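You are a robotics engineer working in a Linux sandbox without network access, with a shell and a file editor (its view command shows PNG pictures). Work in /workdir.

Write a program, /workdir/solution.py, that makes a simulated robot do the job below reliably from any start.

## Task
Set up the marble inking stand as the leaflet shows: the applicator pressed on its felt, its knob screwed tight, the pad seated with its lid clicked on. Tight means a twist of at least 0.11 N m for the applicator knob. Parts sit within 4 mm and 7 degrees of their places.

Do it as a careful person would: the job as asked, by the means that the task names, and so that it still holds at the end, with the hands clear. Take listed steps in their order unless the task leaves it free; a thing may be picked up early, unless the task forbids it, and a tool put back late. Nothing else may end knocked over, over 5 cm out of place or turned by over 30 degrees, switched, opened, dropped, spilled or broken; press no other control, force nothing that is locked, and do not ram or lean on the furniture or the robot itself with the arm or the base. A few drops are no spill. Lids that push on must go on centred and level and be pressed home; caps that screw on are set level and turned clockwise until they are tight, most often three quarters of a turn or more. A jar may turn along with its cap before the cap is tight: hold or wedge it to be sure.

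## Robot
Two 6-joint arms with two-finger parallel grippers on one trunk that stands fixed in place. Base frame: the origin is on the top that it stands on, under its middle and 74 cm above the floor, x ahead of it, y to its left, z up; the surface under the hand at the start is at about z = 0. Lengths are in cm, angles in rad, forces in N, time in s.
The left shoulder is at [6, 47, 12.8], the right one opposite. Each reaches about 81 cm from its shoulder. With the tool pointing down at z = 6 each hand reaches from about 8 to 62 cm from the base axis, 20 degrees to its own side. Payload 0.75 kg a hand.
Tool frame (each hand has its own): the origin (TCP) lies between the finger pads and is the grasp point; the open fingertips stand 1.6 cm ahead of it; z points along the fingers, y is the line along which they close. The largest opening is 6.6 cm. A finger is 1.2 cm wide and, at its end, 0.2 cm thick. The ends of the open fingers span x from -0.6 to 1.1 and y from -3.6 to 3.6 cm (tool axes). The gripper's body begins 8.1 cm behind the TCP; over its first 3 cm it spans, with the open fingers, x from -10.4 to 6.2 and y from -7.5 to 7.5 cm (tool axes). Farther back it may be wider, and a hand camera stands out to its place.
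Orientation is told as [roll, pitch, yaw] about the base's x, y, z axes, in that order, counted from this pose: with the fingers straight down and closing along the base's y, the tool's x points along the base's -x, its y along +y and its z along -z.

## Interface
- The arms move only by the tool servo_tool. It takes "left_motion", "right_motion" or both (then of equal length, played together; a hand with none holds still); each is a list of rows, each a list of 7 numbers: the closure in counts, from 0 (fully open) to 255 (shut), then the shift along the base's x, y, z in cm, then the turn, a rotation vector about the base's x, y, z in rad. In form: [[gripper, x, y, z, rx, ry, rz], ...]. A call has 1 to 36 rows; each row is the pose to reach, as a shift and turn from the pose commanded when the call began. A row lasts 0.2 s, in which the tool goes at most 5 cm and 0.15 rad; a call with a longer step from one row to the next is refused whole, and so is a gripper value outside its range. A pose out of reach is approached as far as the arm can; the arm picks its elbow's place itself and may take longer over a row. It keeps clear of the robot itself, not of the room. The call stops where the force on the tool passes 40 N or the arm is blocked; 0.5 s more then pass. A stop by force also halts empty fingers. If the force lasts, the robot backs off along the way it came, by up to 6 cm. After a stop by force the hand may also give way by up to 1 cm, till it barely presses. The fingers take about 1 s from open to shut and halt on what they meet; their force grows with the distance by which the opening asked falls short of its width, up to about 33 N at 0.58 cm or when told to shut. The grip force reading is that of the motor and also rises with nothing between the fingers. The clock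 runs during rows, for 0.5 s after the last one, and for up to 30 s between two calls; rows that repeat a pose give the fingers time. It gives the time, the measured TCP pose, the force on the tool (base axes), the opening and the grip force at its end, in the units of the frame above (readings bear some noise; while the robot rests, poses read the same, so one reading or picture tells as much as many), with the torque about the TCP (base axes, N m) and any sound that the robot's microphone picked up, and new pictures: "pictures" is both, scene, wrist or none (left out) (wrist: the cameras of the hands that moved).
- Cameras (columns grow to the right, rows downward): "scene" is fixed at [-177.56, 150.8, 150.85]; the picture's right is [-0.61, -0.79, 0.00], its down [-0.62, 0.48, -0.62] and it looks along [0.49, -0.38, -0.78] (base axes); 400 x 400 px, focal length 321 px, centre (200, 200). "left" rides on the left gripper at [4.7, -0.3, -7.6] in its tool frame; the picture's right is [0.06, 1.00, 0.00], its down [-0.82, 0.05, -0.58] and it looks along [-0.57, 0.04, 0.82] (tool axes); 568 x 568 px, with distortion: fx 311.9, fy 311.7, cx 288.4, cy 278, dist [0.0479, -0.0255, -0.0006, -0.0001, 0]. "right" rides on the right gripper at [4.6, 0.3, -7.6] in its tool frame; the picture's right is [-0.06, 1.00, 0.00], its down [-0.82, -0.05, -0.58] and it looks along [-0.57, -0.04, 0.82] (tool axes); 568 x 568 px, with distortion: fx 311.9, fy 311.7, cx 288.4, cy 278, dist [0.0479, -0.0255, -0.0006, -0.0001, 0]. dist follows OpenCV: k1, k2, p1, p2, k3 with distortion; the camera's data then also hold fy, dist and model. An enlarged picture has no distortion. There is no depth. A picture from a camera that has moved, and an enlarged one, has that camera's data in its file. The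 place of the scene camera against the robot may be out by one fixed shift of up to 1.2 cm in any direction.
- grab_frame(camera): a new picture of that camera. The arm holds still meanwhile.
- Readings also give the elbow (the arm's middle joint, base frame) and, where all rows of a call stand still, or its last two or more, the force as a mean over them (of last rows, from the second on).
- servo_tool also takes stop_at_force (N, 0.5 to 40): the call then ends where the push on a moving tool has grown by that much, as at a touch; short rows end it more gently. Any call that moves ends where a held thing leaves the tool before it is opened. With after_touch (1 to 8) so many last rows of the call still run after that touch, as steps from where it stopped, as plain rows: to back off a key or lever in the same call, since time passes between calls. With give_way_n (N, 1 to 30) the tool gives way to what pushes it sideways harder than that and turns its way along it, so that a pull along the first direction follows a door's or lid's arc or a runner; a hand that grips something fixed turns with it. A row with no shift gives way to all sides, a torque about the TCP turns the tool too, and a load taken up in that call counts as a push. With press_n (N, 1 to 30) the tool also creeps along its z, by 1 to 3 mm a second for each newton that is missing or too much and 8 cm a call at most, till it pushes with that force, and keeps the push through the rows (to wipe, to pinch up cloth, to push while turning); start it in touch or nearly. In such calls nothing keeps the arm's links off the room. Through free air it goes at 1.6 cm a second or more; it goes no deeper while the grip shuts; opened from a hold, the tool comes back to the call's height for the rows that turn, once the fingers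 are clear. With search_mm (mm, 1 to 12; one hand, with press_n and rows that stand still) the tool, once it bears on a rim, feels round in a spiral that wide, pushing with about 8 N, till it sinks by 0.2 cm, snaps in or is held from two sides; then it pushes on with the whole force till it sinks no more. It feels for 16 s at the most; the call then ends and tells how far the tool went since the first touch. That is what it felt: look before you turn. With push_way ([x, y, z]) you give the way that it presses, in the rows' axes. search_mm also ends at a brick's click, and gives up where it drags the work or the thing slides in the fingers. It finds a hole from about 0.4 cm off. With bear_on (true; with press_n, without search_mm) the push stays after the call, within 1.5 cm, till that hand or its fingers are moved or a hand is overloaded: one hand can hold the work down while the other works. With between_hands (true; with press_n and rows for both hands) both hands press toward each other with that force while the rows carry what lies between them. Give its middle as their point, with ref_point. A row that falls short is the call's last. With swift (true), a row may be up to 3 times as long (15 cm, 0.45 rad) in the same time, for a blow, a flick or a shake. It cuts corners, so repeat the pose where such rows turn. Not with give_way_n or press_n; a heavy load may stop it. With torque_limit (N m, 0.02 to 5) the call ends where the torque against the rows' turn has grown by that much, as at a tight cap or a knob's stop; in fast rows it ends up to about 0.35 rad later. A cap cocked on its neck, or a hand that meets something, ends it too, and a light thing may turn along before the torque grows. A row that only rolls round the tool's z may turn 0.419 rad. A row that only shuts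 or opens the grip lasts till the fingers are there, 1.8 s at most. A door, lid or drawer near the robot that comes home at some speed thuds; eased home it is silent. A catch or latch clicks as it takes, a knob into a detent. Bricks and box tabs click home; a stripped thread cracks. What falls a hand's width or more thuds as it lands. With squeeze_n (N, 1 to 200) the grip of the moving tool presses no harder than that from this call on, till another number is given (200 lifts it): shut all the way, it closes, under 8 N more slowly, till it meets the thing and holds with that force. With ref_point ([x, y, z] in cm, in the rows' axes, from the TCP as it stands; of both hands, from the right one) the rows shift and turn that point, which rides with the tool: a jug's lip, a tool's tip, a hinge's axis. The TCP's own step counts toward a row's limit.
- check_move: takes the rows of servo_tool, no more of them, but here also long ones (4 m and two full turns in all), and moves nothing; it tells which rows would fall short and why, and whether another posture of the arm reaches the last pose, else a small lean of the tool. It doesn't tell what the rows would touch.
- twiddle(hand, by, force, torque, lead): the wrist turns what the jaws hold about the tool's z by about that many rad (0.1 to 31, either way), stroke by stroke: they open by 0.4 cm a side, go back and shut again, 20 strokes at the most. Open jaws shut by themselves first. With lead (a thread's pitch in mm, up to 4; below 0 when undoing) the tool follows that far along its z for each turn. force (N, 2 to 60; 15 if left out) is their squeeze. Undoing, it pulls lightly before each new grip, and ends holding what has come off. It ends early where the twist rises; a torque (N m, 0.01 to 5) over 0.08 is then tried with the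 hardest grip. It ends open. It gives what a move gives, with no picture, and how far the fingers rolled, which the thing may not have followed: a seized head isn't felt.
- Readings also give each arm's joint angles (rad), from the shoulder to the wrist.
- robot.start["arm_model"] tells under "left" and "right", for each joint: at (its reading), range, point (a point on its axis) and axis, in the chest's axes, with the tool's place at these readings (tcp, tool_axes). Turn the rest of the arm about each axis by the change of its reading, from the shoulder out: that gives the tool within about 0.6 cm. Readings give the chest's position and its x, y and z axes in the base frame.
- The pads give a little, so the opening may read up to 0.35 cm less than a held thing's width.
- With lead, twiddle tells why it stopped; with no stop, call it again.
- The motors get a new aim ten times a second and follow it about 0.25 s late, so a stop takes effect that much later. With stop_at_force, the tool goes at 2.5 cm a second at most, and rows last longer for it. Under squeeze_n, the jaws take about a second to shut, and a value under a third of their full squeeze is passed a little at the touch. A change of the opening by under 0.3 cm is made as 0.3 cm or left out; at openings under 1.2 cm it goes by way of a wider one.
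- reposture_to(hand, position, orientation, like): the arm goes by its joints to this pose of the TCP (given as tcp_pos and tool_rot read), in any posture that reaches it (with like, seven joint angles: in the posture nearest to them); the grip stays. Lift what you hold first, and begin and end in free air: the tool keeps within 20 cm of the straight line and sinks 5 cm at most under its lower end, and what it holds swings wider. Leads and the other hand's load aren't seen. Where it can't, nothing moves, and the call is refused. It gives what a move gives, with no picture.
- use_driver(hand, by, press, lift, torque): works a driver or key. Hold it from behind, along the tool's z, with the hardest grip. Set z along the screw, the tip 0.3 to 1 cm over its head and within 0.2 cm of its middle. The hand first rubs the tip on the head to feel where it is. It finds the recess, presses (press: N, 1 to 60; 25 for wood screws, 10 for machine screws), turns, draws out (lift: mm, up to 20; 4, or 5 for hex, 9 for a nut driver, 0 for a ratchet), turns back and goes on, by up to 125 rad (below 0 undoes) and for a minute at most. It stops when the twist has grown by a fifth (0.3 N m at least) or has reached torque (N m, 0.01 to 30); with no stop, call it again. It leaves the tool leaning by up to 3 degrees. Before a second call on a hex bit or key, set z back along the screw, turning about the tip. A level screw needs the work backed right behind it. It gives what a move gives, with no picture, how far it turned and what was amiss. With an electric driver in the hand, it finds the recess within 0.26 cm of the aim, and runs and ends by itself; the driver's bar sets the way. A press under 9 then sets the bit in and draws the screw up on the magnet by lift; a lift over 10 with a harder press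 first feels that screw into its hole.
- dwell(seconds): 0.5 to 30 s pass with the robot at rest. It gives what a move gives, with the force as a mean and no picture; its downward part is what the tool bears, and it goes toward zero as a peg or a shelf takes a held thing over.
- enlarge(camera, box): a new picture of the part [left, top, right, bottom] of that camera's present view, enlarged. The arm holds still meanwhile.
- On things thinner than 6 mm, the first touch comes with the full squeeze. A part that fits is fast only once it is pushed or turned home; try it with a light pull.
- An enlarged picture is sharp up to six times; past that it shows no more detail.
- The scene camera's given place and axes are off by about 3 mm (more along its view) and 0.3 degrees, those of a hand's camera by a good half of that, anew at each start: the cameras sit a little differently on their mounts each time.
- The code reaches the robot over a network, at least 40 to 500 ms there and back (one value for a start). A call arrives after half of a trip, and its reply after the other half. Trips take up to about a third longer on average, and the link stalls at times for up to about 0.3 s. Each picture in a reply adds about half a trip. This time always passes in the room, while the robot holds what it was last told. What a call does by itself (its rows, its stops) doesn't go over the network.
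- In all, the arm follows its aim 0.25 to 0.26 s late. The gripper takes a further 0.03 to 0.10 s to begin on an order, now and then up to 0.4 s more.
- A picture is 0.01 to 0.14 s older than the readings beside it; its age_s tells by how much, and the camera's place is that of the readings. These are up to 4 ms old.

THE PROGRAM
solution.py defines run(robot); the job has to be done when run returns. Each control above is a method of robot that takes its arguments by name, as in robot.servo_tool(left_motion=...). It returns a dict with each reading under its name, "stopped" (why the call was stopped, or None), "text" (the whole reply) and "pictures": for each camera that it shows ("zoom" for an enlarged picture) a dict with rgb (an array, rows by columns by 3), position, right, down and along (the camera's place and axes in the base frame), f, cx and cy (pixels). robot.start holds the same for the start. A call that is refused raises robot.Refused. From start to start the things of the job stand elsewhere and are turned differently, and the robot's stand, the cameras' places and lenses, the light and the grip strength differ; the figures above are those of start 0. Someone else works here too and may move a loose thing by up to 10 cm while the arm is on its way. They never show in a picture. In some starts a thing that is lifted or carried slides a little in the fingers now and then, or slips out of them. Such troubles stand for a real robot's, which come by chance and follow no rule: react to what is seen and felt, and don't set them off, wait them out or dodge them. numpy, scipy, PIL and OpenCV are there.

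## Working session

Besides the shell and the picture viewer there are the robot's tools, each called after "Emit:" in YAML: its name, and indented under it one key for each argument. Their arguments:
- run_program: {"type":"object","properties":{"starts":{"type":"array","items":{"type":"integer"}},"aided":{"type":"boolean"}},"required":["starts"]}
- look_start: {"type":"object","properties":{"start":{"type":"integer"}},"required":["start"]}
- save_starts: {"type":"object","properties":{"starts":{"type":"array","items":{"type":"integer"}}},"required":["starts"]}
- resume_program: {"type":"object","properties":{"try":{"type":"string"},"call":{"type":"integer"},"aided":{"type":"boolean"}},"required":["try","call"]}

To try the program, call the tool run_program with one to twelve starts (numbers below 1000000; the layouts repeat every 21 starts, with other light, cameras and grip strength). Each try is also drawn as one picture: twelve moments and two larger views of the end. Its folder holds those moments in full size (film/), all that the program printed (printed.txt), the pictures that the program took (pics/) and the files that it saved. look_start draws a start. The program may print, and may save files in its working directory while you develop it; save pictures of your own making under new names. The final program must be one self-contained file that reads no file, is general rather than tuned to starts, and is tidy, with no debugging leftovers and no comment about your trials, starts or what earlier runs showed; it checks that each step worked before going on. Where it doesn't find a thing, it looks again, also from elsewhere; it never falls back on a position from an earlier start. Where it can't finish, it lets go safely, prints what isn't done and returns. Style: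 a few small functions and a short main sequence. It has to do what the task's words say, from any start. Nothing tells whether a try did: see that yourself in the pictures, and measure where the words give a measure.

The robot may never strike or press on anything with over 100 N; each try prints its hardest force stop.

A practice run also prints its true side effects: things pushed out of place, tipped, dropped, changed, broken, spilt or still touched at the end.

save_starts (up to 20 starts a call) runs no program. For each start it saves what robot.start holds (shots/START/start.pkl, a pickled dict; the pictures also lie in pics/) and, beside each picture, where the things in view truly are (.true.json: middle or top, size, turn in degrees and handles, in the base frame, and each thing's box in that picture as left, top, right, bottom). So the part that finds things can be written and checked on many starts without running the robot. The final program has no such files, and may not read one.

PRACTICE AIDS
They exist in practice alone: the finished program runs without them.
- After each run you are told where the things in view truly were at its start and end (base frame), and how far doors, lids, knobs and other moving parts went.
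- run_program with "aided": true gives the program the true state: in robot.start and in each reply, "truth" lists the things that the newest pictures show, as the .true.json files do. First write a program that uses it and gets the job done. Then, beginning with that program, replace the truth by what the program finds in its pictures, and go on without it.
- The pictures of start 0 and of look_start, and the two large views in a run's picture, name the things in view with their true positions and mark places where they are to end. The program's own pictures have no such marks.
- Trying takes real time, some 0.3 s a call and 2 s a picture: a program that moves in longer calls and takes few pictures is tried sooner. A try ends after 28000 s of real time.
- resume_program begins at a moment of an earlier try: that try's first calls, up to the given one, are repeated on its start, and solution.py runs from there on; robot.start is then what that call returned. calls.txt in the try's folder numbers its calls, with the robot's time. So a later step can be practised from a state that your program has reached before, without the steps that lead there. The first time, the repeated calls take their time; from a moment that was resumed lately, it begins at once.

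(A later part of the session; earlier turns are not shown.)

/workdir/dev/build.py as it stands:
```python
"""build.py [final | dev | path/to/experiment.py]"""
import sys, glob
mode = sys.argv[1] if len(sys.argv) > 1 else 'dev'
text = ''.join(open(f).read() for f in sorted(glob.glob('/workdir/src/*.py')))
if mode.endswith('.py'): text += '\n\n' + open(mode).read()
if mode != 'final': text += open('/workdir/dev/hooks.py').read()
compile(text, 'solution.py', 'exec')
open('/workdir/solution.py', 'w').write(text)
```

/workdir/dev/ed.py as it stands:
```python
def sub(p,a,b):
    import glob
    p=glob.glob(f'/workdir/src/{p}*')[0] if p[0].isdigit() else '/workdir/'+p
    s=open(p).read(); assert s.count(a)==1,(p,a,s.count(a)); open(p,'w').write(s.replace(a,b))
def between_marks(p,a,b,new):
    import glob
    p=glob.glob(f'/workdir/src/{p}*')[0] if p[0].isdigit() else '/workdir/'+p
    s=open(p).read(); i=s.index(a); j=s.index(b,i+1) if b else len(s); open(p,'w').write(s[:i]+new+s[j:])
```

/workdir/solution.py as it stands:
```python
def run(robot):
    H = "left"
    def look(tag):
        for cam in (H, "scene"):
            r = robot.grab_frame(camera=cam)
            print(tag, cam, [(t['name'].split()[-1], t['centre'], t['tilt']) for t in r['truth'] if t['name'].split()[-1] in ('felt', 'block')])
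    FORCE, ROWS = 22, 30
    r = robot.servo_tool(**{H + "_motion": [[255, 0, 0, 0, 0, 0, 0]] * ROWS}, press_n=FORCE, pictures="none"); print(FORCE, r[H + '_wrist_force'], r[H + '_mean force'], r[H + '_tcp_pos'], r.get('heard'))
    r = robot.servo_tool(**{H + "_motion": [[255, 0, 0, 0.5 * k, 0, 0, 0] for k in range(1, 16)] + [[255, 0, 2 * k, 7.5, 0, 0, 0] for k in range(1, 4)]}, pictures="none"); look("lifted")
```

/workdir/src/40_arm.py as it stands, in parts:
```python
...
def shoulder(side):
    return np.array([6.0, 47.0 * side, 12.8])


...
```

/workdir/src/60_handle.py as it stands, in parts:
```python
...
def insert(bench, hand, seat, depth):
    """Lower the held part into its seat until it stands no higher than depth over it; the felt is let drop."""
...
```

```bash
cd /workdir; cat src/70_knob.py src/80_job.py; cat dev/hooks.py
```

```text
# ---------------------------------------------------------------- the knob

SPINS = [turn(z=angle) for angle in np.arange(24) * math.pi / 12]
THREAD, PITCH = 0.65, 0.1
TIGHT, ROLL_FRICTION = 0.16, 0.04
END_GRASPS = [shift(z=KNOB_TOP / 2) @ turn(z=pitch) @ turn(y=-math.pi / 2) @ turn(z=flip * math.pi) @ DOWN
              @ shift(z=0.4) @ np.linalg.inv(FINGERTIP) for pitch in (0, 0.25, -0.25, 0.5, -0.5) for flip in (0.5, -0.5)]


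def side_grasps(slants, flips=(0,)):
    """Tool poses on the head of a lying knob; the tool leans toward the knob's top by a slant."""
    return [shift(z=KNOB_HEAD) @ turn(z=roll) @ turn(y=slant - math.pi / 2) @ turn(z=flip) @ DOWN
            @ shift(z=0.75 - abs(roll)) @ np.linalg.inv(FINGERTIP)
            for slant, flip, roll in product(slants, flips, (0, 0.2, -0.2))]


def top_grasp(spin=0.0):
    return shift(z=HANDLING[KNOB].tips + FINGERTIP[2, 3]) @ turn(z=spin) @ DOWN


def set_down(bench, hand, goal):
    """Put the held knob down at a pose in the stand's frame."""
    carry(bench, hand, shift(z=SWOOP + 1.5) @ tool_at(hand, goal) @ shift(z=-7))
    for back, cm in ((7, 0.8), (3, 0.4), (0, 0.3)):
        if back != 3:
            check_hold(hand, 0.2)
        hand.swoop(shift(z=1.2) @ tool_at(hand, goal) @ shift(z=-back))
        miss = miss_of(bench, hand, goal, cm)
    hand.move(shift(z=-(goal[:3, :3] @ miss[:3])[2] - 0.1) @ hand.aim, step=0.4)
    hand.release()
    bench.known[KNOB] = hand.stand @ goal


def turn_knob_up(bench, hand, pose):
    """Stand the lying knob up in the empty large pocket; if it lies awkwardly, first lay it there a better way."""
    floor, steep = HANDLING[PAD].seat, side_grasps((0.7, 0.6, 0.8))
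    seize(bench, hand, KNOB, pose, steep + side_grasps((0, 0.2, 0.4, -0.2, -0.4), (0, math.pi)) + END_GRASPS,
          lambda grasp: 4.5 * any(grasp is option for option in steep))
    lift(hand)
    upright = any(hand.grasp is option for option in steep)

    def merit(goal):
        next_grasp = 0 if upright else suitability(bench, hand, hand.stand @ goal @ steep[0])
        return suitability(bench, hand, tool_at(hand, goal)) + next_grasp

    set_down(bench, hand, bench.rank([floor @ spin @ (np.eye(4) if upright else ON_ITS_SIDE) for spin in SPINS], merit)[0])


def stand_knob_up(bench, hand, shape):
    """Leave the knob standing upright, and give its pose."""
    bench.seated.pop(shape, None)
    for turns_left in (3, 2, 1, 0):
        pose = locate(bench, hand, shape)
        if lean(pose) < 0.6:
            if over_stand(hand, shape, pose):
                bench.seated[shape] = between(hand.stand, pose)
            return pose
        if turns_left:
            turn_knob_up(bench, hand, pose)
    raise Trouble("the knob does not stand up")


def rolled(hand, tool, spin):
    """The tool pose with the wrist rolled to an angle."""
    return tool @ turn(z=spin - joints_for(hand.side, tool)[5])


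def free_roll(hand):
    """First and last angle of the longest stretch over which the wrist has room to roll over the stud."""
    tool = hand.stand @ HANDLING[KNOB].seat @ top_grasp()
    spins = np.arange(-2.8, 2.85, 0.1)
    rooms = np.array([min(clearance(hand.side, rolled(hand, tool, spin)), 32 - reach_ahead(rolled(hand, tool, spin)))
                      for spin in spins])
    free = groupby(zip(spins, rooms >= min(1, np.percentile(rooms, 70))), key=lambda pair: pair[1])
    stretch = max((list(group) for ok, group in free if ok), key=len)
    return stretch[0][0], stretch[-1][0]


def steady_twist(hand):
    readings = [hand.twist]
    for _ in range(4):
        hand.follow([hand.aim])
        readings.append(hand.twist)
    return np.mean(readings)


def tighten(hand, friction):
    """Turn on in small steps until the twist is well over what counts as tight; tells whether it got there."""
    for _ in range(14):
        twist = steady_twist(hand) - friction
        if twist > TIGHT:
            break
        hand.follow([hand.aim @ turn(z=0.04)])
    return twist > 0.85 * TIGHT


def regrip(hand, pose, roll):
    """Take the knob on the stud anew: centred, and no lower than its head, or the fingers would prise the block up."""
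    tool = rolled(hand, hand.stand @ pose @ shift(z=0.3) @ top_grasp(), roll)
    for _ in range(5):
        hand.swoop(tool, hand.stand[:3, 2])
        miss = between(tool, hand.pose)[:3, 3]
        if np.linalg.norm(miss[:2]) < 0.13 and abs(miss[2]) < 0.25:
            break
    hand.pinch(KNOB.size[1])


def screw(bench, hand):
    """Turn the knob that stands on the stud, stroke by stroke, until it is tight."""
    seat, (first, last) = HANDLING[KNOB].seat, free_roll(hand)
    frictions, height = [ROLL_FRICTION], between(seat, bench.seated[KNOB])[2, 3]
    while height > -3 * PITCH:
        pose, stroke = shift(z=max(0, height)) @ seat, max(last - 0.6 - first, (last - first) / 2)
        if hand.holds:
            stroke = min(stroke, 2)
        else:
            hand.travel(shift(z=SWOOP) @ rolled(hand, hand.stand @ pose @ top_grasp(), first), 0)
            if len(frictions) == 1:
                track_stand(bench, hand, hand.look(), 0.8)
            del bench.seated[KNOB]
            regrip(hand, pose, first)
        bench.seated[KNOB] = pose
        hand.follow([shift(z=-0.04 * angle) @ hand.aim @ turn(z=angle)
                     for angle in np.linspace(0, stroke, math.ceil(stroke / 0.14) + 1)[1:]], torque_limit=0.1)
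        friction = np.median(frictions)
        if (hand.reading["stopped"] or hand.twist - friction > 0.08) and tighten(hand, friction):
            return
        frictions.append(hand.twist)
        height -= PITCH * stroke / (2 * math.pi)
        hand.grip(KNOB.size[1] + 1.7)
    raise Trouble("the knob does not get tight")


def on_stud(bench):
    return KNOB in bench.seated and np.linalg.norm(between(HANDLING[KNOB].seat, bench.seated[KNOB])[:3, 3]) < 1.2


def fit_knob(bench, hand, shape):
    """Set the upright knob on the block's stud and screw it tight."""
    seat = HANDLING[shape].seat
    if bench.troubles and not on_stud(bench) and seat_taken(bench, hand, bench.view, BLOCK) is None:
        fit_flat(bench, hand, BLOCK)
    if not on_stud(bench):
        pose = stand_knob_up(bench, hand, shape)
    if not on_stud(bench):
        bench.seated.pop(shape, None)
        upright = hand.stand @ shift(*between(hand.stand, pose)[:3, 3])
        seize(bench, hand, shape, upright, [top_grasp(k * math.pi / 4) for k in range(8)])
        lift(hand)
        start = between(hand.stand, rolled(hand, tool_at(hand, seat), free_roll(hand)[0]) @ hand.held)
        insert(bench, hand, seat @ shift(z=THREAD) @ turn(z=heading(start)), 0.16)
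        hand.load, bench.known[shape], bench.seated[shape] = None, hand.stand @ seat, seat @ shift(z=THREAD)
    screw(bench, hand)
    hand.release()
    bench.seated[shape] = seat
    inspect(bench, hand, BLOCK)


# ---------------------------------------------------------------- the job

STEPS = [(FELT, fit_flat, "the felt laid in the small pocket"),
         (KNOB, stand_knob_up, "the knob stood up ready"),
         (BLOCK, fit_flat, "the applicator pressed on its felt"),
         (KNOB, fit_knob, "the knob screwed tight"),
         (PAD, fit_flat, "the pad seated in the large pocket"),
         (LID, fit_flat, "the lid clicked on")]
ATTEMPTS = 8


def let_go(bench, hand):
    """After trouble: put back what the hand still holds, or note where it was lost, and draw the hand back."""
    hand.ease_off()
    if hand.load and hand.holds:
        tool = bench.known[hand.load] @ np.linalg.inv(hand.held)
        carry(bench, hand, shift(z=SWOOP) @ tool)
        hand.swoop(shift(z=0.2) @ tool)
    elif hand.load:
        bench.known[hand.load] = shift(*hand.pose[:2, 3], 1) @ turn(z=heading(hand.pose))
    hand.release()


def nearer_first(bench, shape):
    """The hands, the one first that has to stretch less for a part and its seat."""
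    points = np.array([bench.known[shape][:2, 3], (bench.known[STAND] @ HANDLING[shape].seat)[:2, 3]])
    return sorted(bench.hands, key=lambda hand: max(np.linalg.norm(points - shoulder(hand.side)[:2], axis=1) - [4, 0]))


def persist(robot, bench, shape, step):
    """Do one step with the nearer hand, trying again after trouble; tells whether it got done."""
    lost = not bench.known
    for bench.troubles in range(ATTEMPTS):
        try:
            for hand in bench.hands:
                if hand.closure:
                    let_go(bench, hand)
            if lost:
                survey(bench)
            hand, other = nearer_first(bench, shape)
            if not np.allclose(other.aim, other.rest, atol=0.01):
                other.travel(other.rest)
            if hand.stand is None or bench.troubles:
                study_stand(bench, hand)
            step(bench, hand, shape)
            return True
        except (Trouble, robot.Refused) as trouble:
            print(f"{shape.name}: {trouble}")
            lost = isinstance(trouble, Lost) or not bench.known
    return False


def run(robot):
    bench, undone = Bench(robot), list(STEPS)
    while undone and persist(robot, bench, *undone[0][:2]):
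        undone.pop(0)
    for hand in bench.hands:
        with suppress(Trouble, robot.Refused):
            if hand.closure:
                let_go(bench, hand)
        with suppress(Trouble, robot.Refused):
            if hand.closure:
                hand.release()
            hand.travel(hand.rest)
    print("Not done: " + ", ".join(text for *_, text in undone) if undone else "The inking stand is set up.")


# ---------------------------------------------------------------- DEV HOOKS
import pickle, traceback, builtins, time
np.set_printoptions(precision=2, suppress=True, linewidth=200)
LOG, EVENTS, OUT, T0, WATCHDOG = [], [], open("out.txt", "w"), time.time(), 1500
def say(*a): builtins.print(f"[{len(LOG)}]", *a, file=OUT, flush=True)
def print(*a): say("PRINT", *a); builtins.print(f"[{len(LOG)}]", *[str(x)[:150] for x in a])
class Spy:
    def __init__(s, robot): s.robot, s.start, s.Refused, s.n = robot, robot.start, robot.Refused, 0; s.last_truth = []
    def __getattr__(s, name):
        def call(**kw):
            if time.time() - T0 > WATCHDOG: raise KeyboardInterrupt("watchdog")
            t = time.time(); r = getattr(s.robot, name)(**kw); s.n += 1; wall = time.time() - t
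            if wall > 25: say("  SLOW", name, round(wall), [f.name for f in traceback.extract_stack(limit=5)[:4]])
            if "out of reach" in r.get("text", ""): say("  REACH", r["text"][r["text"].index("out of reach"):][50:150].split("\n")[0])
            if r.get('pictures') and 'truth' in r: s.last_truth = r['truth']
            LOG.append({"wall": wall, "call": name, "n": s.n, "args": kw, **{k: v for k, v in r.items() if k != "pictures"}})
            if r.get('heard') or r.get('stopped'): say("  HEARD", r.get('heard'), "STOP", r.get('stopped'))
            return r
        return call
def _truth(hand, shape):
    for t in hand.robot.last_truth:
        if shape.name == t["name"].split()[-1]: return t
def _rel(hand, shape):
    t, s = _truth(hand, shape), _truth(hand, STAND)
    if not t or not s: return None
    p = (turn(z=-math.radians(s['yaw']))[:3, :3] @ (np.array(t['centre']) - [*s['centre'][:2], 0]))
    p[2] -= t['size'][2] / 2
    return np.r_[(p - HANDLING[shape].seat[:3, 3]) * 10, (t['yaw'] - s['yaw'] + 90) % 180 - 90, t['tilt']]
MM = np.array([10, 10, 10, 57.3, 57.3, 57.3])
def f1(a): return None if a is None else np.round(a, 1)
_look = Hand.look
def _spy_look(self):
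    p = _look(self); p.n = self.robot.n
    LOG[-1].update(pic=dict(jpg=cv2.imencode('.jpg', p.rgb, [cv2.IMWRITE_JPEG_QUALITY, 97, cv2.IMWRITE_JPEG_SAMPLING_FACTOR, cv2.IMWRITE_JPEG_SAMPLING_FACTOR_444])[1], lens=p.lens, tool=p.tool, camera=p.camera, table=p.table, width=self.width), fits=[], side=self.name,
                   by=traceback.extract_stack(limit=3)[1].name, load=self.load and self.load.name, held=self.held)
    p.entry = LOG[-1]; self.last_picture = p
    return p
Hand.look = _spy_look
def _log_fit(fn, label):
    def wrapped(picture, shape, guess, spread, *a, **k):
        r = f = fn(picture, shape, guess, spread, *a, **k)
        if label == "find": f = best_fit(r)
        by = traceback.extract_stack(limit=2)[0].name
        if hasattr(picture, "entry") and shape.name != "fingers" and by not in ("refit", "find", "<listcomp>"):
            picture.entry["fits"].append((shape.name, guess, spread, f.pose, f.support, f.shown, by, [(s.name, p) for s, p in a[0]] if a and label != 'find' else []))
            if by == "seize": say("   take", shape.name, "moved", f1(as_step(between(guess, f.pose)) * MM), f"su {f.support:.2f}/{f.shown:.2f}", "at", f1(between(picture.tool, f.pose)[:3, 3] * 10))
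            if by == "locate": say("  locate", shape.name, spread, f1(middle(shape, f.pose)), "lean", round(math.degrees(lean(f.pose))), f"su {f.support:.2f}/{f.shown:.2f}", [(t['centre'], t['tilt']) for t in picture.entry.get('truth', []) if t['name'].split()[-1] == shape.name])
        return r
    return wrapped
fit, refit, find = _log_fit(fit, 'fit'), _log_fit(refit, 'refit'), _log_fit(find, 'find')
def _last(hand, name):
    return max((f for f in hand.last_picture.entry['fits'] if f[0] == name), key=lambda f: f[4] * f[5], default=None)
def _wrap(name):
    def deco(after):
        fn = globals()[name]
        def wrapped(*a, **k):
            r = None
            try:
                r = fn(*a, **k); return r
            finally:
                try: after(r, *a, **k)
                except Exception as e: say("hook", name, repr(e))
        globals()[name] = wrapped
    return deco
@_wrap('miss_of')
def _(r, bench, hand, goal, cm=0):
    s = _last(hand, 'stand'); shape = hand.load; by = traceback.extract_stack(limit=3)[0].name
    est = as_step(between(hand.stand @ HANDLING[shape].seat, hand.last_picture.tool @ hand.held)) * MM
    tr = _rel(hand, shape)
    EVENTS.append(dict(kind=by, n=len(LOG), shape=shape.name, est=est, truth=tr, tool=between(hand.stand, hand.last_picture.tool), support=s[4]))
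    say("  ", by, f1(None if r is None else r * MM), f"st {s[4]:.2f}/{s[5]:.2f}", "est", f1(est[:3]), "true", f1(tr), "Fz", hand.push)
@_wrap('check_hold')
def _(r, hand, cm):
    s = _last(hand, hand.load.name); d = as_step(between(s[1], s[3])) * MM
    if cm > 0.25 or abs(d[:3]).max() > 1 or abs(d[3:]).max() > 2 or s[4] < 0.7: say("   hold", hand.load.name, f1(d), f"su {s[4]:.2f}/{s[5]:.2f}", "w", hand.width, "tips", f1(between(hand.held, FINGERTIP)[:3, 3] * 10))
@_wrap('study_stand')
def _(r, bench, hand):
    s = _last(hand, 'stand'); say("stand", hand.name, hand.stand is not None and f1(as_step(hand.stand)), s and f"{s[4]:.2f}/{s[5]:.2f}")
@_wrap('seat_taken')
def _(r, bench, hand, picture, shape):
    s = max((f for f in picture.entry['fits'] if f[0] == shape.name), key=lambda f: f[4] * f[5])
    est = as_step(between(hand.stand @ HANDLING[shape].seat, s[3])) * MM
    tr = _rel(hand, shape)
    EVENTS.append(dict(kind='inspect', n=len(LOG), shape=shape.name, est=est, truth=tr, tool=between(hand.stand, picture.tool), support=s[4]))
    say("INSPECT", shape.name, r is not None, f1(est[:3]), "tilt", round(math.degrees(lean(between(hand.stand, s[3]))), 1), f"su {s[4]:.2f}/{s[5]:.2f}", "true", f1(tr))
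@_wrap('press')
def _(r, bench, hand, shape):
    if HANDLING[shape].press: say("  press", hand.reading[hand.name + "_wrist_force"], hand.sounds)
@_wrap('seize')
def _(r, bench, hand, shape, *a):
    say("  seize", shape.name, hand.name, "lean", round(math.degrees(lean(hand.pose @ DOWN))), "w", hand.width, "Fz", hand.push, hand.load and f1(between(hand.held, FINGERTIP)[:3, 3] * 10))
@_wrap('locate')
def _(r, bench, hand, shape):
    t = _truth(hand, shape)
    say("  LOCATED", shape.name, r is not None and (f1(middle(shape, r)), round(math.degrees(lean(r)))), t and (t['centre'], t['tilt']))
@_wrap('steady_twist')
def _(r, hand): say("   twist", round(r, 3), "q7", round(joints_for(hand.side, hand.pose)[5], 2))
@_wrap('survey')
def _(r, bench): say("survey", {s.name: f1(p[:2, 3]).tolist() for s, p in bench.known.items()})
_follow = Hand.follow
def _spy_follow(self, poses, **options):
    room = min(clearance(self.side, p) for p in poses)
    if room < 0.3: say("   ROOM", round(room, 1), traceback.extract_stack(limit=4)[0].name, traceback.extract_stack(limit=4)[1].name)
    _follow(self, poses, **options)
    if 'torque_limit' in options: say("   stroke", len(poses), "Mz", round(self.twist, 2), "Fz", self.push, "w", self.width, "at", f1(between(self.stand @ HANDLING[KNOB].seat, self.pose)[:3, 3] * 10))
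Hand.follow = _spy_follow
_run = run
def run(robot):
    t0 = time.time()
    try:
        _run(Spy(robot))
    except BaseException:
        say(traceback.format_exc()); builtins.print(traceback.format_exc()[-600:])
    finally:
        say("real time", round(time.time() - t0), "cpu", round(time.process_time()), "robot", LOG and next((e["t"] for e in LOG[::-1] if "t" in e), 0))
        pickle.dump(LOG, open("log.pkl", "wb")); pickle.dump(EVENTS, open("events.pkl", "wb"))
```

```bash
cd /workdir; python3 - <<'E'
import sys; sys.path.insert(0,'dev')
from ed import *
sub('80', '''    """The hands, the one first that has to stretch less for a part and its seat."""
    points = np.array([bench.known[shape][:2, 3], (bench.known[STAND] @ HANDLING[shape].seat)[:2, 3]])
    return sorted(bench.hands, key=lambda hand: max(np.linalg.norm(points - shoulder(hand.side)[:2], axis=1) - [4, 0]))''',
'''    """The hands, the one first that has to stretch less for a part and its seat; the knob's seat counts more."""
    points = np.array([bench.known[shape][:2, 3], (bench.known[STAND] @ HANDLING[shape].seat)[:2, 3]])
    extra = [0, 4 * (shape is KNOB)]
    return sorted(bench.hands, key=lambda hand: max(np.linalg.norm(points - shoulder(hand.side)[:2], axis=1) + extra))''')
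E
python3 dev/build.py dev; cat dev/fake.py | head -120; time python3 dev/fake.py 2>&1 | cut -c1-200 | tail -30
```

```text
"""Offline planning test: perfect arm and vision. fake.py [layouts | rN for N random ones]"""
import sys; sys.path.insert(0,'/workdir/dev')
import glob, pickle, json, traceback, collections
for _f in sorted(glob.glob('/workdir/src/*.py')): exec(compile(open(_f).read(), _f, 'exec'))
np.set_printoptions(precision=1,suppress=True,linewidth=200)
NAMES={'white blending felt':FELT,'applicator block':BLOCK,'applicator knob':KNOB,'small solvent pad':PAD,'solvent pad lid':LID,'marble inking stand':STAND}
def layout(s):
    try: return pickle.load(open(f'/tmp/lay{s}.pkl','rb'))
    except FileNotFoundError: pass
    T={}
    run=f'009_start{s}' if s<10 and s!=2 else f'010_start{s}'
    for e in pickle.load(open(f'/workdir/runs/{run}/log.pkl','rb')):
        for t in e.get('truth',[]): T[t['name']]=t
    pickle.dump(T,open(f'/tmp/lay{s}.pkl','wb')); return T
def truth_pose(t,flip=0):
    T=shift(*t['centre'])@turn(z=math.radians(t['yaw'])+flip*math.pi)
    if 'knob' in t['name']: T=T@turn(y=math.radians(t['tilt']))
    return T@shift(z=-t['size'][2]/2)
class Refused(Exception): pass
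class Fake:
    Refused=Refused
    def __init__(s,W,start):
        s.W,s.start=W,start; s.r={k:v for k,v in start.items() if k!='pictures'}; s.r.update(stopped=None,text='')
        s.cmd={}; s.H={}; s.held={}; s.calls=0; s.rows=0; s.worst=collections.defaultdict(lambda:9); s.gaps=collections.defaultdict(lambda:9); s.turned=0; s.notes=[]; s.strokes=0
        for n in ('left','right'):
            T=shift(*start[n+'_tcp_pos']); T[:3,:3]=Rotation.from_euler('xyz',start[n+'_tool_rot']).as_matrix(); s.cmd[n]=T@DOWN
    def check_move(s,**kw): return {'text':'every row is in reach'}
    def servo_tool(s,pictures=None,**kw):
        n='left' if 'left_motion' in kw else 'right'; side=1 if n=='left' else -1; T0=prev=s.cmd[n]; s.calls+=1
        st=[f.name for f in traceback.extract_stack()]; by=next(x for x in st[::-1] if x not in('servo_tool','follow','move','travel','swoop','grip','pinch','release','carry','ease_off','<listcomp>'))
        who=getattr(s,'step','')+':'+by+('/travel' if 'travel' in st else '/carry' if 'carry' in st else '')
        if 'carry' in st and n in s.held: s.H[s.step]=s.H.get(s.step,[])+[place(T0@s.held[n][1],s.held[n][0].points)[:,2].min()+r[3] for r in kw[n+'_motion']]
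        for row in kw[n+'_motion']:
            T=T0.copy(); T[:3,3]+=row[1:4]; T[:3,:3]=Rotation.from_rotvec(row[4:]).as_matrix()@T0[:3,:3]; s.rows+=1
            d=as_step(between(prev,T))
            if np.linalg.norm(d[:3])>5 or np.linalg.norm(d[3:])>(0.15 if np.linalg.norm(d[3:5])>1e-3 else 0.419): raise Refused(f'step {d} in {who}')
            if abs(joints_for(side,T)-joints_for(side,prev)).max()>0.6: s.notes.append('jump in '+who)
            s.worst[who]=min(s.worst[who],clearance(side,T)); prev=T
            if s.leaf is not None:
                B=place(T,HAND_BODY[:,:3]); c,nr=s.leaf; u=(B[:,:2]-c)@[-nr[1],nr[0]]
                g=np.hypot(np.maximum(abs(u)-21,0),np.maximum(((c-B[:,:2])@nr-9.65+0.5*B[:,2])*0.89,0)); g=np.hypot(g,np.maximum(B[:,2]-26.5,0))-HAND_BODY[:,3]
                s.gaps[who+'>leaf']=min(s.gaps[who+'>leaf'],g.min()-2.3)
            for sh,P in s.W.items():
                if sh is not s.held.get(n,(None,))[0] and sh.name!=getattr(s,'step','') and sh is not FELT and T[2,3]<18:
                    s.gaps[who+'>'+sh.name]=min(s.gaps[who+'>'+sh.name],gap_to(sh,P,T))
        s.cmd[n]=T; r=dict(s.r); c=row[0]; w=WIDEST*(1-c/255); r['stopped']=None; r['heard']='snap' if 'press_n' in kw and s.step=='lid' else None
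        if c==255:
            if n not in s.held:
                sh=min((x for x in s.W if x is not STAND and x.name==s.step),key=lambda x:np.linalg.norm(middle(x,s.W[x])-place(T@FINGERTIP,[0,0,0])))
                s.held[n]=(sh,between(T,s.W[sh])); s.notes.append(f'{sh.name[0]}{n[0].upper()}{round(math.degrees(lean(T@DOWN)))}')
            sh,rel=s.held[n]; s.W[sh]=T@rel; w=width_of(sh,np.linalg.inv(rel))
        elif n in s.held:
            sh,rel=s.held.pop(n)
            if sh is FELT: s.W[sh]=s.W[STAND]@HANDLING[FELT].seat
            if sh is KNOB and np.linalg.norm(between(s.W[STAND]@HANDLING[KNOB].seat,s.W[sh])[:2,3])<1: s.notes.pop() if s.strokes>1 else 0
        tw=0
        if 'torque_limit' in kw: s.turned+=as_step(between(T0,T))[5]%(2*math.pi); s.strokes+=1
        if s.turned>6.5*2*math.pi: tw=0.25
        r[n+'_tcp_pos']=T[:3,3].tolist(); r[n+'_tool_rot']=Rotation.from_matrix((T@DOWN)[:3,:3]).as_euler('xyz').tolist()
        r[n+'_gripper_width']=w; r[n+'_wrist_force']=[0,0,kw.get('press_n',2.4)]; r[n+'_moment']=-tw*T[:3,2]; s.r=r
        return r
class Pic: pass
def _look(h): p=Pic(); p.tool=h.pose; return p
Hand.look=_look; Hand.calibrate=lambda h:setattr(h,'table',0)
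def _fit(p,sh,guess,*a,**k):
    P=ROBOT.W[sh]
    if sh is KNOB and lean(P)>0.6: 
        ax=P[:3,2]; y=np.cross(UP,ax); y/=np.linalg.norm(y); P=P.copy(); P[:3,0]=np.cross(y,ax); P[:3,1]=y
    elif sh is KNOB: P=P@turn(z=as_step(between(P,guess))[5]) if lean(guess)<0.6 else P
    elif sh is not STAND and P[:3,0]@guess[:3,0]<0: P=P@HALF_TURN
    return Fit(P,1,1)
def _held_fit(p,sh,guess,*a,**k):
    return Fit(guess,1,1) if any(h[0] is sh for h in ROBOT.held.values()) else _fit(p,sh,guess)
fit=refit=_held_fit; find=lambda p,sh,*a:[_fit(p,sh,ROBOT.W[sh])]; fills=lambda *a:True
_survey=survey; spot=lambda p,sh,*a:(1,shift(*middle(sh,ROBOT.W[sh])[:2],1.7)@turn(z=heading(ROBOT.W[sh])))
_persist=persist
def persist(robot,bench,shape,step): robot.step=shape.name; return _persist(robot,bench,shape,step)
def random_layout(k):
    r=np.random.default_rng(k); s=k%20; W={NAMES[n]:truth_pose(t,r.integers(2)) for n,t in layout(s).items() if n in NAMES}
    W[STAND]=shift(r.uniform(16.5,24),r.uniform(-4.5,4.5))@turn(z=r.uniform(0,6.3))
    for sh in W:
        if sh is not STAND:
            m=middle(sh,W[sh]); W[sh]=shift(*m[:2])@shift(*r.uniform(-1.5,1.5,2))@turn(z=r.uniform(0,6.3))@shift(*-m[:2])@W[sh]
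    return s,W
if __name__=='__main__':
    a=sys.argv[1:]; V='v' in a; a=[x for x in a if x!='v']
    jobs=[('r',k) for k in range(*map(int,a[0][1:].split('-')))] if a and a[0][0]=='r' else [('l',int(x)) for x in a or range(20)]
    for kind,k in jobs:
        s,W=random_layout(k) if kind=='r' else (k,{NAMES[n]:truth_pose(t) for n,t in layout(k).items() if n in NAMES})
        ROBOT=Fake(W,pickle.load(open(f'/workdir/shots/{s}/start.pkl','rb'))); msgs=[]
        t=layout(s)['inking leaflet']; c=np.array(t['centre'][:2]); y=math.radians(t['yaw']); nr=np.array([-math.sin(y),math.cos(y)]); ROBOT.leaf=(c,nr*np.sign(nr@c))
        import builtins; print=lambda *x:msgs.append(' '.join(map(str,x)))
        run(ROBOT); print=builtins.print
        print(k,ROBOT.calls,ROBOT.rows,'st',ROBOT.strokes,' '.join(dict.fromkeys(ROBOT.notes)),'H',' '.join(f'{np.mean(v):.0f}/{max(v):.0f}' for v in ROBOT.H.values()),{w:round(float(v),1) for w,v in ROBOT.worst.items() if v<0.3},{w:round(float(v),1) for w,v in ROBOT.gaps.items() if v<-0.3},[m[:110] for m in msgs if 'set up' not in m][:3],flush=True)
0 194 2448 st 9 fL0 kL14 kL28 bL9 kR0 pR0 lR0 H 5/7 6/14 5/7 5/8 6/11 {} {} []
1 173 2125 st 9 fL0 kL36 bL0 kL0 pR0 lR0 H 5/7 6/11 5/7 5/7 5/8 {} {} []
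2 194 2419 st 9 fL0 kL0 kL28 bL0 kR0 pR9 lR0 H 5/7 6/14 5/7 5/7 5/8 {} {} []
3 190 2311 st 9 fL0 kL23 kL28 bL0 kL0 pR0 lR0 H 5/7 6/14 5/7 5/7 5/8 {} {} []
4 191 2318 st 9 fL0 kL32 kL28 bL0 kR0 pR0 lR0 H 5/7 6/14 5/7 5/7 5/8 {} {} []
5 178 2214 st 9 fL0 kL34 bL0 kR0 pR0 lR0 H 5/7 6/13 4/7 5/7 6/8 {} {} []
6 194 2400 st 9 fL0 kL14 kL28 bL0 kL0 pR17 lR9 H 5/7 6/14 5/7 6/11 5/8 {} {} []
7 187 2214 st 13 fL0 kL34 bL0 kR0 pR0 lR9 H 5/7 6/11 5/7 5/7 5/8 {} {} []
8 194 2377 st 9 fL0 kL14 kL28 bL0 kL0 pR0 lR0 H 5/7 6/14 5/7 5/7 5/8 {} {} []
9 207 2565 st 13 fR0 kR11 kR28 bR0 kL0 pL0 lL9 H 5/7 6/14 5/7 5/7 5/8 {} {} []
10 194 2408 st 9 fL0 kL29 kL28 bL9 kL0 pR0 lR0 H 5/7 6/13 4/7 5/7 5/8 {} {} []
11 177 2213 st 9 fL0 kL34 bL0 kR0 pR0 lR9 H 5/7 6/11 5/7 5/7 6/8 {} {} []
12 173 2146 st 9 fL0 kL36 bL0 kR0 pR0 lR0 H 5/7 6/11 5/7 5/7 5/8 {} {} []
13 174 2133 st 9 fL0 kL34 bL0 kL0 pR9 lR0 H 5/7 6/11 5/7 4/7 6/8 {} {} []
14 177 2199 st 9 fL0 kL34 bL0 kR0 pR0 lR0 H 5/7 6/11 5/7 5/7 5/11 {} {} []
15 195 2478 st 9 fL0 kL11 kL28 bL0 kR0 pR0 lR0 H 5/7 6/14 4/7 7/11 7/11 {} {} []
16 178 2286 st 9 fL0 kL36 bL0 kR0 pR9 lR0 H 6/7 6/11 5/7 7/11 6/11 {} {} []
17 191 2336 st 9 fL0 kL0 kL28 bL0 pR0 lR0 H 5/7 6/14 5/7 5/7 5/8 {} {} []
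18 195 2391 st 9 fL0 kL14 kL28 bL0 kR0 pR0 lR0 H 5/7 5/14 4/7 5/7 5/8 {} {} []
19 174 2109 st 9 fL0 kL34 bL0 kL0 pR0 lR0 H 5/7 6/11 5/7 5/7 5/8 {} {} []
real	1m5.918s
user	1m5.585s
sys	0m0.141s
```

Emit:
run_program:
  starts: [1,3,5,6,9,0]
  aided: true

```text
start 1: the program ran to its end; ended at 726 s after 341 calls; force stops 0; side effects: none; picture: runs/029_start1/film.png
truly, at the start (base frame, cm): marble inking stand middle [21.2, 0.2, 1.1], turned -90.0 degrees; applicator block middle [2.0, 23.7, 1.5], turned -114.0 degrees; small solvent pad middle [5.1, -19.2, 1.9], turned 155.0 degrees; solvent pad lid middle [21.4, -22.0, 1.5], turned -151.0 degrees; craft foil roll middle [68.0, -53.0, 7.5], turned 90.0 degrees; applicator parts board middle [17.5, 21.0, 0.8], turned -89.0 degrees; solvent pad board middle [13.4, -27.0, 0.4], turned -98.0 degrees
truly, at the end (base frame, cm): marble inking stand middle [21.2, 0.2, 1.1], turned -90.0 degrees; applicator block middle [21.2, 4.9, 3.2], turned -92.0 degrees; small solvent pad middle [21.3, -3.4, 2.6], turned 90.0 degrees; applicator knob middle [21.2, 4.9, 5.7], turned -141.0 degrees; solvent pad lid middle [21.3, -3.4, 3.5], turned 90.0 degrees; solvent pad board middle [13.4, -27.0, 0.4], turned -98.0 degrees; applicator parts board middle [17.5, 21.0, 0.8], turned -89.0 degrees; inking leaflet middle [49.0, 1.3, 13.3], turned -96.0 degrees
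[285] lid: the lid has moved
[300] lid: the lid has moved
[341] The inking stand is set up.

start 3: the program ran to its end; ended at 898 s after 334 calls; force stops 0; side effects: none; picture: runs/029_start3/film.png
truly, at the start (base frame, cm): marble inking stand middle [20.2, -1.3, 1.1], turned -129.0 degrees; applicator block middle [28.4, 22.3, 2.0], turned 107.0 degrees; small solvent pad middle [12.3, -17.7, 2.0], turned -74.0 degrees; applicator parts board middle [16.6, 26.9, 0.8], turned -73.0 degrees; craft foil roll middle [68.0, -53.0, 7.5], turned 90.0 degrees; solvent pad board middle [15.7, -27.6, 0.4], turned -116.0 degrees; inking leaflet middle [46.9, -7.8, 13.3], turned -103.0 degrees
truly, at the end (base frame, cm): marble inking stand middle [20.3, -1.4, 1.1], turned -129.0 degrees; applicator block middle [23.2, 2.3, 3.2], turned -131.0 degrees; applicator knob middle [23.2, 2.3, 5.7], turned -45.0 degrees; solvent pad board middle [15.7, -27.6, 0.4], turned -116.0 degrees; applicator parts board middle [16.6, 26.9, 0.8], turned -73.0 degrees; inking leaflet middle [46.9, -7.8, 13.3], turned -103.0 degrees
[52] knob: the knob has moved
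[64] knob: the knob is not to be found
[334] The inking stand is set up.

start 5: the program ran to its end; ended at 601 s after 272 calls; force stops 0; side effects: none; picture: runs/029_start5/film.png
truly, at the start (base frame, cm): marble inking stand middle [22.1, -2.0, 1.1], turned 158.0 degrees; applicator block middle [22.8, 31.4, 1.9], turned -44.0 degrees; small solvent pad middle [5.4, -14.9, 1.7], turned -62.0 degrees; craft foil roll middle [68.0, -53.0, 7.5], turned 90.0 degrees; applicator parts board middle [11.7, 26.6, 0.8], turned -79.0 degrees; inking leaflet middle [48.2, -12.8, 13.3], turned -80.0 degrees; solvent pad board middle [13.5, -24.4, 0.4], turned -110.0 degrees
truly, at the end (base frame, cm): marble inking stand middle [22.1, -1.3, 1.1], turned 160.0 degrees; applicator block middle [26.5, -2.9, 3.2], turned 158.0 degrees; small solvent pad middle [5.4, -14.9, 1.7], turned -62.0 degrees; applicator knob middle [26.5, -2.9, 5.7], turned -100.0 degrees; solvent pad lid middle [21.9, -16.4, 1.4], turned 150.0 degrees; solvent pad board middle [13.5, -24.4, 0.4], turned -110.0 degrees; applicator parts board middle [11.7, 26.6, 0.8], turned -79.0 degrees; inking leaflet middle [48.2, -12.8, 13.3], turned -80.0 degrees
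 look_over(bench, hand, point, headings, 12)
  File "solution.py", line 630, in look_over
    return hand.look()
           ~~~~~~~~~^^
  File "solution.py", line 1185, in _spy_look
    p = _look(self); p.n = self.robot.n
  File "solution.py", line 545, in look
    shot = self.robot.grab_frame(camera=self.name)["pictures"][self.name]
           ~~~~~~~~~~~~~~~~~~~~~^^^^^^^^^^^^^^^^^^
  File "solution.py", line 1163, in call
    if time.time() - T0 > WATCHDOG: raise KeyboardInterrupt("watchdog")
                                    ^^^^^^^^^^^^^^^^^^^^^^^^^^^^^^^^^^^
KeyboardInterrupt: watchdog

start 6: the program ran to its end; ended at 962 s after 430 calls; force stops 0; side effects: none; picture: runs/029_start6/film.png
truly, at the start (base frame, cm): marble inking stand middle [22.5, 5.4, 1.1], turned 21.0 degrees; applicator block middle [26.9, 28.5, 1.5], turned 77.0 degrees; craft foil roll middle [68.0, -53.0, 7.5], turned 90.0 degrees; blank tag carton middle [67.0, 48.0, 3.0], turned -98.0 degrees; solvent pad board middle [15.8, -25.1, 0.4], turned -104.0 degrees; applicator parts board middle [12.4, 26.0, 0.8], turned -91.0 degrees; inking leaflet middle [49.2, 6.3, 13.3], turned -98.0 degrees
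truly, at the end (base frame, cm): marble inking stand middle [22.3, 5.6, 1.1], turned 18.0 degrees; applicator block middle [17.8, 4.1, 3.2], turned 16.0 degrees; applicator knob middle [17.8, 4.1, 5.7], turned -116.0 degrees; solvent pad lid middle [25.7, 6.8, 3.5], turned -162.0 degrees; solvent pad board middle [15.8, -25.1, 0.4], turned -104.0 degrees; applicator parts board middle [12.4, 26.0, 0.8], turned -91.0 degrees; inking leaflet middle [49.2, 6.3, 13.3], turned -98.0 degrees
[83] block: the block has moved
[377] lid: the lid would not go in
[430] The inking stand is set up.

start 9: the program ran to its end; ended at 891 s after 362 calls; force stops 0; side effects: none; picture: runs/029_start9/film.png
truly, at the start (base frame, cm): marble inking stand middle [16.7, 1.9, 1.1], turned -49.0 degrees; white blending felt middle [20.8, -20.1, 1.8], turned 83.0 degrees; applicator block middle [24.2, -29.8, 2.3], turned 11.0 degrees; small solvent pad middle [26.8, 27.1, 2.0], turned 158.0 degrees; solvent pad lid middle [26.9, 16.0, 1.5], turned -1.0 degrees; applicator parts board middle [16.1, -24.1, 0.8], turned 83.0 degrees; solvent pad board middle [18.3, 23.3, 0.4], turned 90.0 degrees
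truly, at the end (base frame, cm): marble inking stand middle [16.6, 1.3, 1.1], turned -47.0 degrees; white blending felt middle [13.4, 4.6, 1.6], turned -49.0 degrees; applicator block middle [13.3, 4.7, 3.2], turned 131.0 degrees; applicator knob middle [13.3, 4.7, 5.7], turned 157.0 degrees; solvent pad lid middle [19.1, -1.3, 3.5], turned -47.0 degrees; solvent pad board middle [18.3, 23.3, 0.4], turned 90.0 degrees; applicator parts board middle [16.1, -24.1, 0.8], turned 83.0 degrees
[50] knob: the knob has moved
[362] The inking stand is set up.

start 0: the program ran to its end; ended at 770 s after 333 calls; force stops 0; side effects: none; picture: runs/029_start0/film.png
truly, at the start (base frame, cm): marble inking stand middle [20.6, 0.4, 1.1], turned 18.0 degrees; applicator block middle [27.2, 25.8, 2.3], turned -1.0 degrees; small solvent pad middle [26.5, -38.2, 1.2], turned 126.0 degrees; solvent pad lid middle [1.1, -17.6, 0.7], turned -177.0 degrees; craft foil roll middle [68.0, -53.0, 7.5], turned 90.0 degrees; applicator parts board middle [20.0, 24.1, 0.8], turned -76.0 degrees; solvent pad board middle [17.3, -23.3, 0.4], turned -76.0 degrees; inking leaflet middle [48.8, 6.3, 13.3], turned -76.0 degrees
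truly, at the end (base frame, cm): marble inking stand middle [20.6, 0.3, 1.1], turned 18.0 degrees; applicator block middle [16.1, -1.1, 3.2], turned -164.0 degrees; applicator knob middle [16.1, -1.1, 5.7], turned -62.0 degrees; solvent pad lid middle [24.0, 1.5, 3.5], turned -162.0 degrees; applicator parts board middle [20.0, 24.1, 0.8], turned -76.0 degrees; solvent pad board middle [17.3, -23.3, 0.4], turned -76.0 degrees; inking leaflet middle [48.8, 6.3, 13.3], turned -76.0 degrees
[52] knob: the knob has moved
[108] block: the left arm was stopped: stopped in row 4 (left hand): the held thing left the tool; the commanded pose is now the measured one
[333] The inking stand is set up.
```

```bash
cd /workdir; for s in 0 1 3 5 6 9; do echo "== $s"; grep -E "real time|SLOW|PRINT|INSPECT|press |REACH|ROOM" runs/029_start$s/out.txt | cut -c1-150; done
```

```text
== 0
[42] INSPECT felt True [ 0.3  0.1 -2. ] tilt 0.6 su 1.00/0.57 true [-1.4 -0.1  0.   0.   0. ]
[52] PRINT knob: the knob has moved
[108] PRINT block: the left arm was stopped: stopped in row 4 (left hand): the held thing left the tool; the commanded pose is now the measured one
[141]   press [0.5, 11.7, 32.0] 
[153] INSPECT block True [-0.2 -0.5 -0.6] tilt 0.5 su 0.83/1.00 true [-0.4 -0.4 -0.5  0.   0. ]
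[255] INSPECT block True [-0.6 -0.5 -0. ] tilt 0.3 su 0.83/0.60 true [-0.4 -0.4 -0.5 -2.   0. ]
[291] INSPECT pad True [ 2.2  0.  -0.8] tilt 0.8 su 0.85/1.00 true [-0.3 -0.   0.   0.   0. ]
[321]   press [-2.0, -3.9, 19.3] snap
[330] INSPECT lid True [ 0.   0.6 -0.9] tilt 0.9 su 0.70/1.00 true [0.  0.9 0.5 0.  0. ]
[333] PRINT The inking stand is set up.
[333] real time 312 cpu 21 robot 769.8
== 1
[38] INSPECT felt True [ 0.6  0.1 -1.3] tilt 0.4 su 1.00/0.54 true [0. 0. 0. 0. 0.]
[53]    ROOM 0.1 set_down carry
[56]    ROOM 0.0 turn_knob_up set_down
[125]   press [-2.2, 6.1, 32.4] 
[137] INSPECT block True [-1.1 -0.   0. ] tilt 0.8 su 0.85/1.00 true [-1.   0.  -0.5  0.   0. ]
[240] INSPECT block True [ 0.5 -0.6  0.5] tilt 0.2 su 0.88/0.64 true [ 0.   0.  -0.5 -2.   0. ]
[274] INSPECT pad True [-0.7 -0.6  0.3] tilt 2.1 su 0.79/1.00 true [ 1. -1.  0.  0.  0.]
[285] PRINT lid: the lid has moved
[300] PRINT lid: the lid has moved
[330]   press [-1.8, -6.4, 20.6] snap
[339] INSPECT lid True [ 1.4  0.3 -0.1] tilt 0.6 su 0.68/1.00 true [0.  1.  0.5 0.  0. ]
[341] PRINT The inking stand is set up.
[341] real time 301 cpu 21 robot 725.7
== 3
[42] INSPECT felt True [ 0.4 -0.1 -1.2] tilt 0.3 su 1.00/0.55 true [-0.  -0.7  0.   0.   0. ]
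[52] PRINT knob: the knob has moved
[64] PRINT knob: the knob is not to be found
[142]   press [-4.3, 8.3, 31.9] 
[155] INSPECT block True [-1.1 -0.7  0.1] tilt 0.8 su 0.89/1.00 true [-0.8 -1.4 -0.5  0.   0. ]
[260] INSPECT block True [ 0.7 -0.2  0.4] tilt 0.2 su 0.91/0.53 true [-0.  -0.7 -0.5 -2.   0. ]
[299] INSPECT pad True [ 0.7 -0.1 -0.2] tilt 2.3 su 0.98/1.00 true [ 0.2 -0.3 -0.  -1.   0. ]
[324]   press [-1.6, -2.5, 19.7] snap
[332] INSPECT lid True [-0.7  0.2 -1. ] tilt 1.1 su 0.71/1.00 true [ 0.2 -0.3  0.5  0.   0. ]
[334] PRINT The inking stand is set up.
[334] real time 344 cpu 22 robot 898.1
== 5
[47] INSPECT felt True [ 0.1 -0.8 -1.5] tilt 0.2 su 1.00/0.56 true [-1.1 -1.1 -0.   0.   0. ]
[141]   press [-4.1, 9.2, 31.1] 
[154] INSPECT block True [-0.5  0.8 -0.2] tilt 1.3 su 0.83/1.00 true [-0.2  0.9 -0.5  0.   0. ]
[249]   SLOW servo_tool 30 ['wrapped', 'steady_twist', '_spy_follow', 'follow']
[250]   SLOW servo_tool 27 ['wrapped', 'steady_twist', '_spy_follow', 'follow']
[251]   SLOW servo_tool 27 ['screw', 'tighten', '_spy_follow', 'follow']
[252]   SLOW servo_tool 26 ['wrapped', 'steady_twist', '_spy_follow', 'follow']
[253]   SLOW servo_tool 25 ['wrapped', 'steady_twist', '_spy_follow', 'follow']
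[254]   SLOW servo_tool 26 ['wrapped', 'steady_twist', '_spy_follow', 'follow']
[255]   SLOW servo_tool 25 ['wrapped', 'steady_twist', '_spy_follow', 'follow']
[256]   SLOW servo_tool 27 ['screw', 'tighten', '_spy_follow', 'follow']
[257]   SLOW servo_tool 27 ['wrapped', 'steady_twist', '_spy_follow', 'follow']
[258]   SLOW servo_tool 26 ['wrapped', 'steady_twist', '_spy_follow', 'follow']
[259]   SLOW servo_tool 37 ['wrapped', 'steady_twist', '_spy_follow', 'follow']
[260]   SLOW servo_tool 37 ['wrapped', 'steady_twist', '_spy_follow', 'follow']
[261]   SLOW servo_tool 33 ['screw', 'tighten', '_spy_follow', 'follow']
[262]   SLOW servo_tool 34 ['wrapped', 'steady_twist', '_spy_follow', 'follow']
[263]   SLOW servo_tool 28 ['wrapped', 'steady_twist', '_spy_follow', 'follow']
[264]   SLOW servo_tool 29 ['wrapped', 'steady_twist', '_spy_follow', 'follow']
[265]   SLOW servo_tool 31 ['wrapped', 'steady_twist', '_spy_follow', 'follow']
[266]   SLOW servo_tool 65 ['release', 'grip', '_spy_follow', 'follow']
[267]   SLOW servo_tool 92 ['release', 'move', '_spy_follow', 'follow']
[268]   SLOW servo_tool 53 ['release', 'grip', '_spy_follow', 'follow']
[270] INSPECT block True [-0.3 -0.2 -0. ] tilt 0.5 su 0.92/0.60 true [ 0.2 -0.  -0.5 -2.   0. ]
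[270]   SLOW servo_tool 328 ['look_over', 'travel', '_spy_follow', 'follow']
[271]   SLOW servo_tool 228 ['look_over', 'travel', '_spy_follow', 'follow']
[272] real time 1519 cpu 14 robot 601.4
== 6
[44] INSPECT felt True [ 1.5 -0.5 -1.3] tilt 0.6 su 1.00/0.43 true [ 0.8 -0.5  0.   2.   0. ]
[83] PRINT block: the block has moved
[116]   press [-4.4, 14.3, 31.2] 
[128] INSPECT block True [-0.1 -0.8 -0.9] tilt 2.2 su 0.89/1.00 true [-1.1 -1.4 -0.5  0.   0. ]
[229] INSPECT block True [-0.6  0.1  0.7] tilt 0.8 su 0.97/0.60 true [-0.4  0.5 -0.5 -2.   0. ]
[240]    ROOM -2.0 wrapped seize
[242]    ROOM -1.9 wrapped seize
[242]   REACH w 11 (row 11: the arm would meet the robot's body; short by 0.4 cm and 0.0 rad)
[244]    ROOM -2.0 wrapped seize
[244]   REACH w 11 (row 11: the arm would meet the robot's body; short by 0.5 cm and 0.0 rad)
[246]    ROOM -1.6 wrapped seize
[248]    ROOM -0.2 wrapped seize
[248]   REACH w 2 (row 2: the arm would meet the robot's body; short by 0.3 cm and 0.0 rad)
[249]    ROOM -0.4 seize ease_off
[250]    ROOM -0.4 seize ease_off
[251]    ROOM -0.4 seize pinch
[252]    ROOM -0.4 fit_flat lift
[254]    ROOM -0.5 insert carry
[274] INSPECT pad True [2.3 0.5 1.6] tilt 1.0 su 0.70/1.00 true [7.6 0.8 3.  0.  6. ]
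[309]    ROOM -1.2 insert line_up
[311]    ROOM -0.6 insert line_up
[313]    ROOM -0.7 insert line_up
[315]    ROOM -0.7 insert line_up
[317]    ROOM -0.7 insert line_up
[319]    ROOM -0.7 insert line_up
[321]    ROOM -1.3 insert line_up
[323]    ROOM -1.6 insert line_up
[325]    ROOM -1.1 insert line_up
[327]    ROOM -1.1 insert line_up
[329]    ROOM -1.0 insert line_up
[331]    ROOM -1.0 insert line_up
[333]    ROOM -1.0 insert line_up
[335]    ROOM -1.7 insert line_up
[337]    ROOM -1.6 insert line_up
[339]    ROOM -0.9 insert line_up
[341]    ROOM -0.9 insert line_up
[343]    ROOM -0.9 insert line_up
[345]    ROOM -0.9 insert line_up
[347]    ROOM -0.9 insert line_up
[349]    ROOM -1.4 insert line_up
[351]    ROOM -1.3 insert line_up
[353]    ROOM -0.8 insert line_up
[355]    ROOM -0.8 insert line_up
[357]    ROOM -0.8 insert line_up
[359]    ROOM -0.8 insert line_up
[361]    ROOM -0.8 insert line_up
[363]    ROOM -1.5 insert line_up
[365]    ROOM -1.3 insert line_up
[367]    ROOM -0.8 insert line_up
[369]    ROOM -0.8 insert line_up
[371]    ROOM -0.8 insert line_up
[373]    ROOM -0.8 insert line_up
[375]    ROOM -0.8 insert line_up
[377] PRINT lid: the lid would not go in
[377]    ROOM -0.2 let_go carry
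[418]   press [-5.1, -9.1, 19.8] snap
[427] INSPECT lid True [ 1.   0.9 -0.6] tilt 0.2 su 0.79/1.00 true [0.  0.9 0.5 0.  0. ]
[430] PRINT The inking stand is set up.
[430] real time 409 cpu 24 robot 961.9
== 9
[40] INSPECT felt True [ 1.1  0.2 -1.1] tilt 0.2 su 1.00/0.56 true [0.9 0.3 0.  0.  0. ]
[50] PRINT knob: the knob has moved
[132]   press [-2.9, -3.5, 31.4] 
[147] INSPECT block True [ 1.1  0.8 -0.4] tilt 2.0 su 0.87/1.00 true [ 0.3  0.6 -0.5  0.   0. ]
[284] INSPECT block True [-0.2  0.3 -0.7] tilt 0.2 su 0.88/0.69 true [-0.4 -0.9 -0.5 -2.   0. ]
[320] INSPECT pad True [0.2 0.2 0.7] tilt 1.3 su 0.97/1.00 true [-0.7  1.2  0.   0.   0. ]
[350]   press [-2.5, 7.7, 19.7] snap
[359] INSPECT lid True [-0.1 -0.2 -0.5] tilt 0.2 su 0.88/1.00 true [0.1 0.6 0.5 0.  0. ]
[362] PRINT The inking stand is set up.
[362] real time 354 cpu 19 robot 890.9
```

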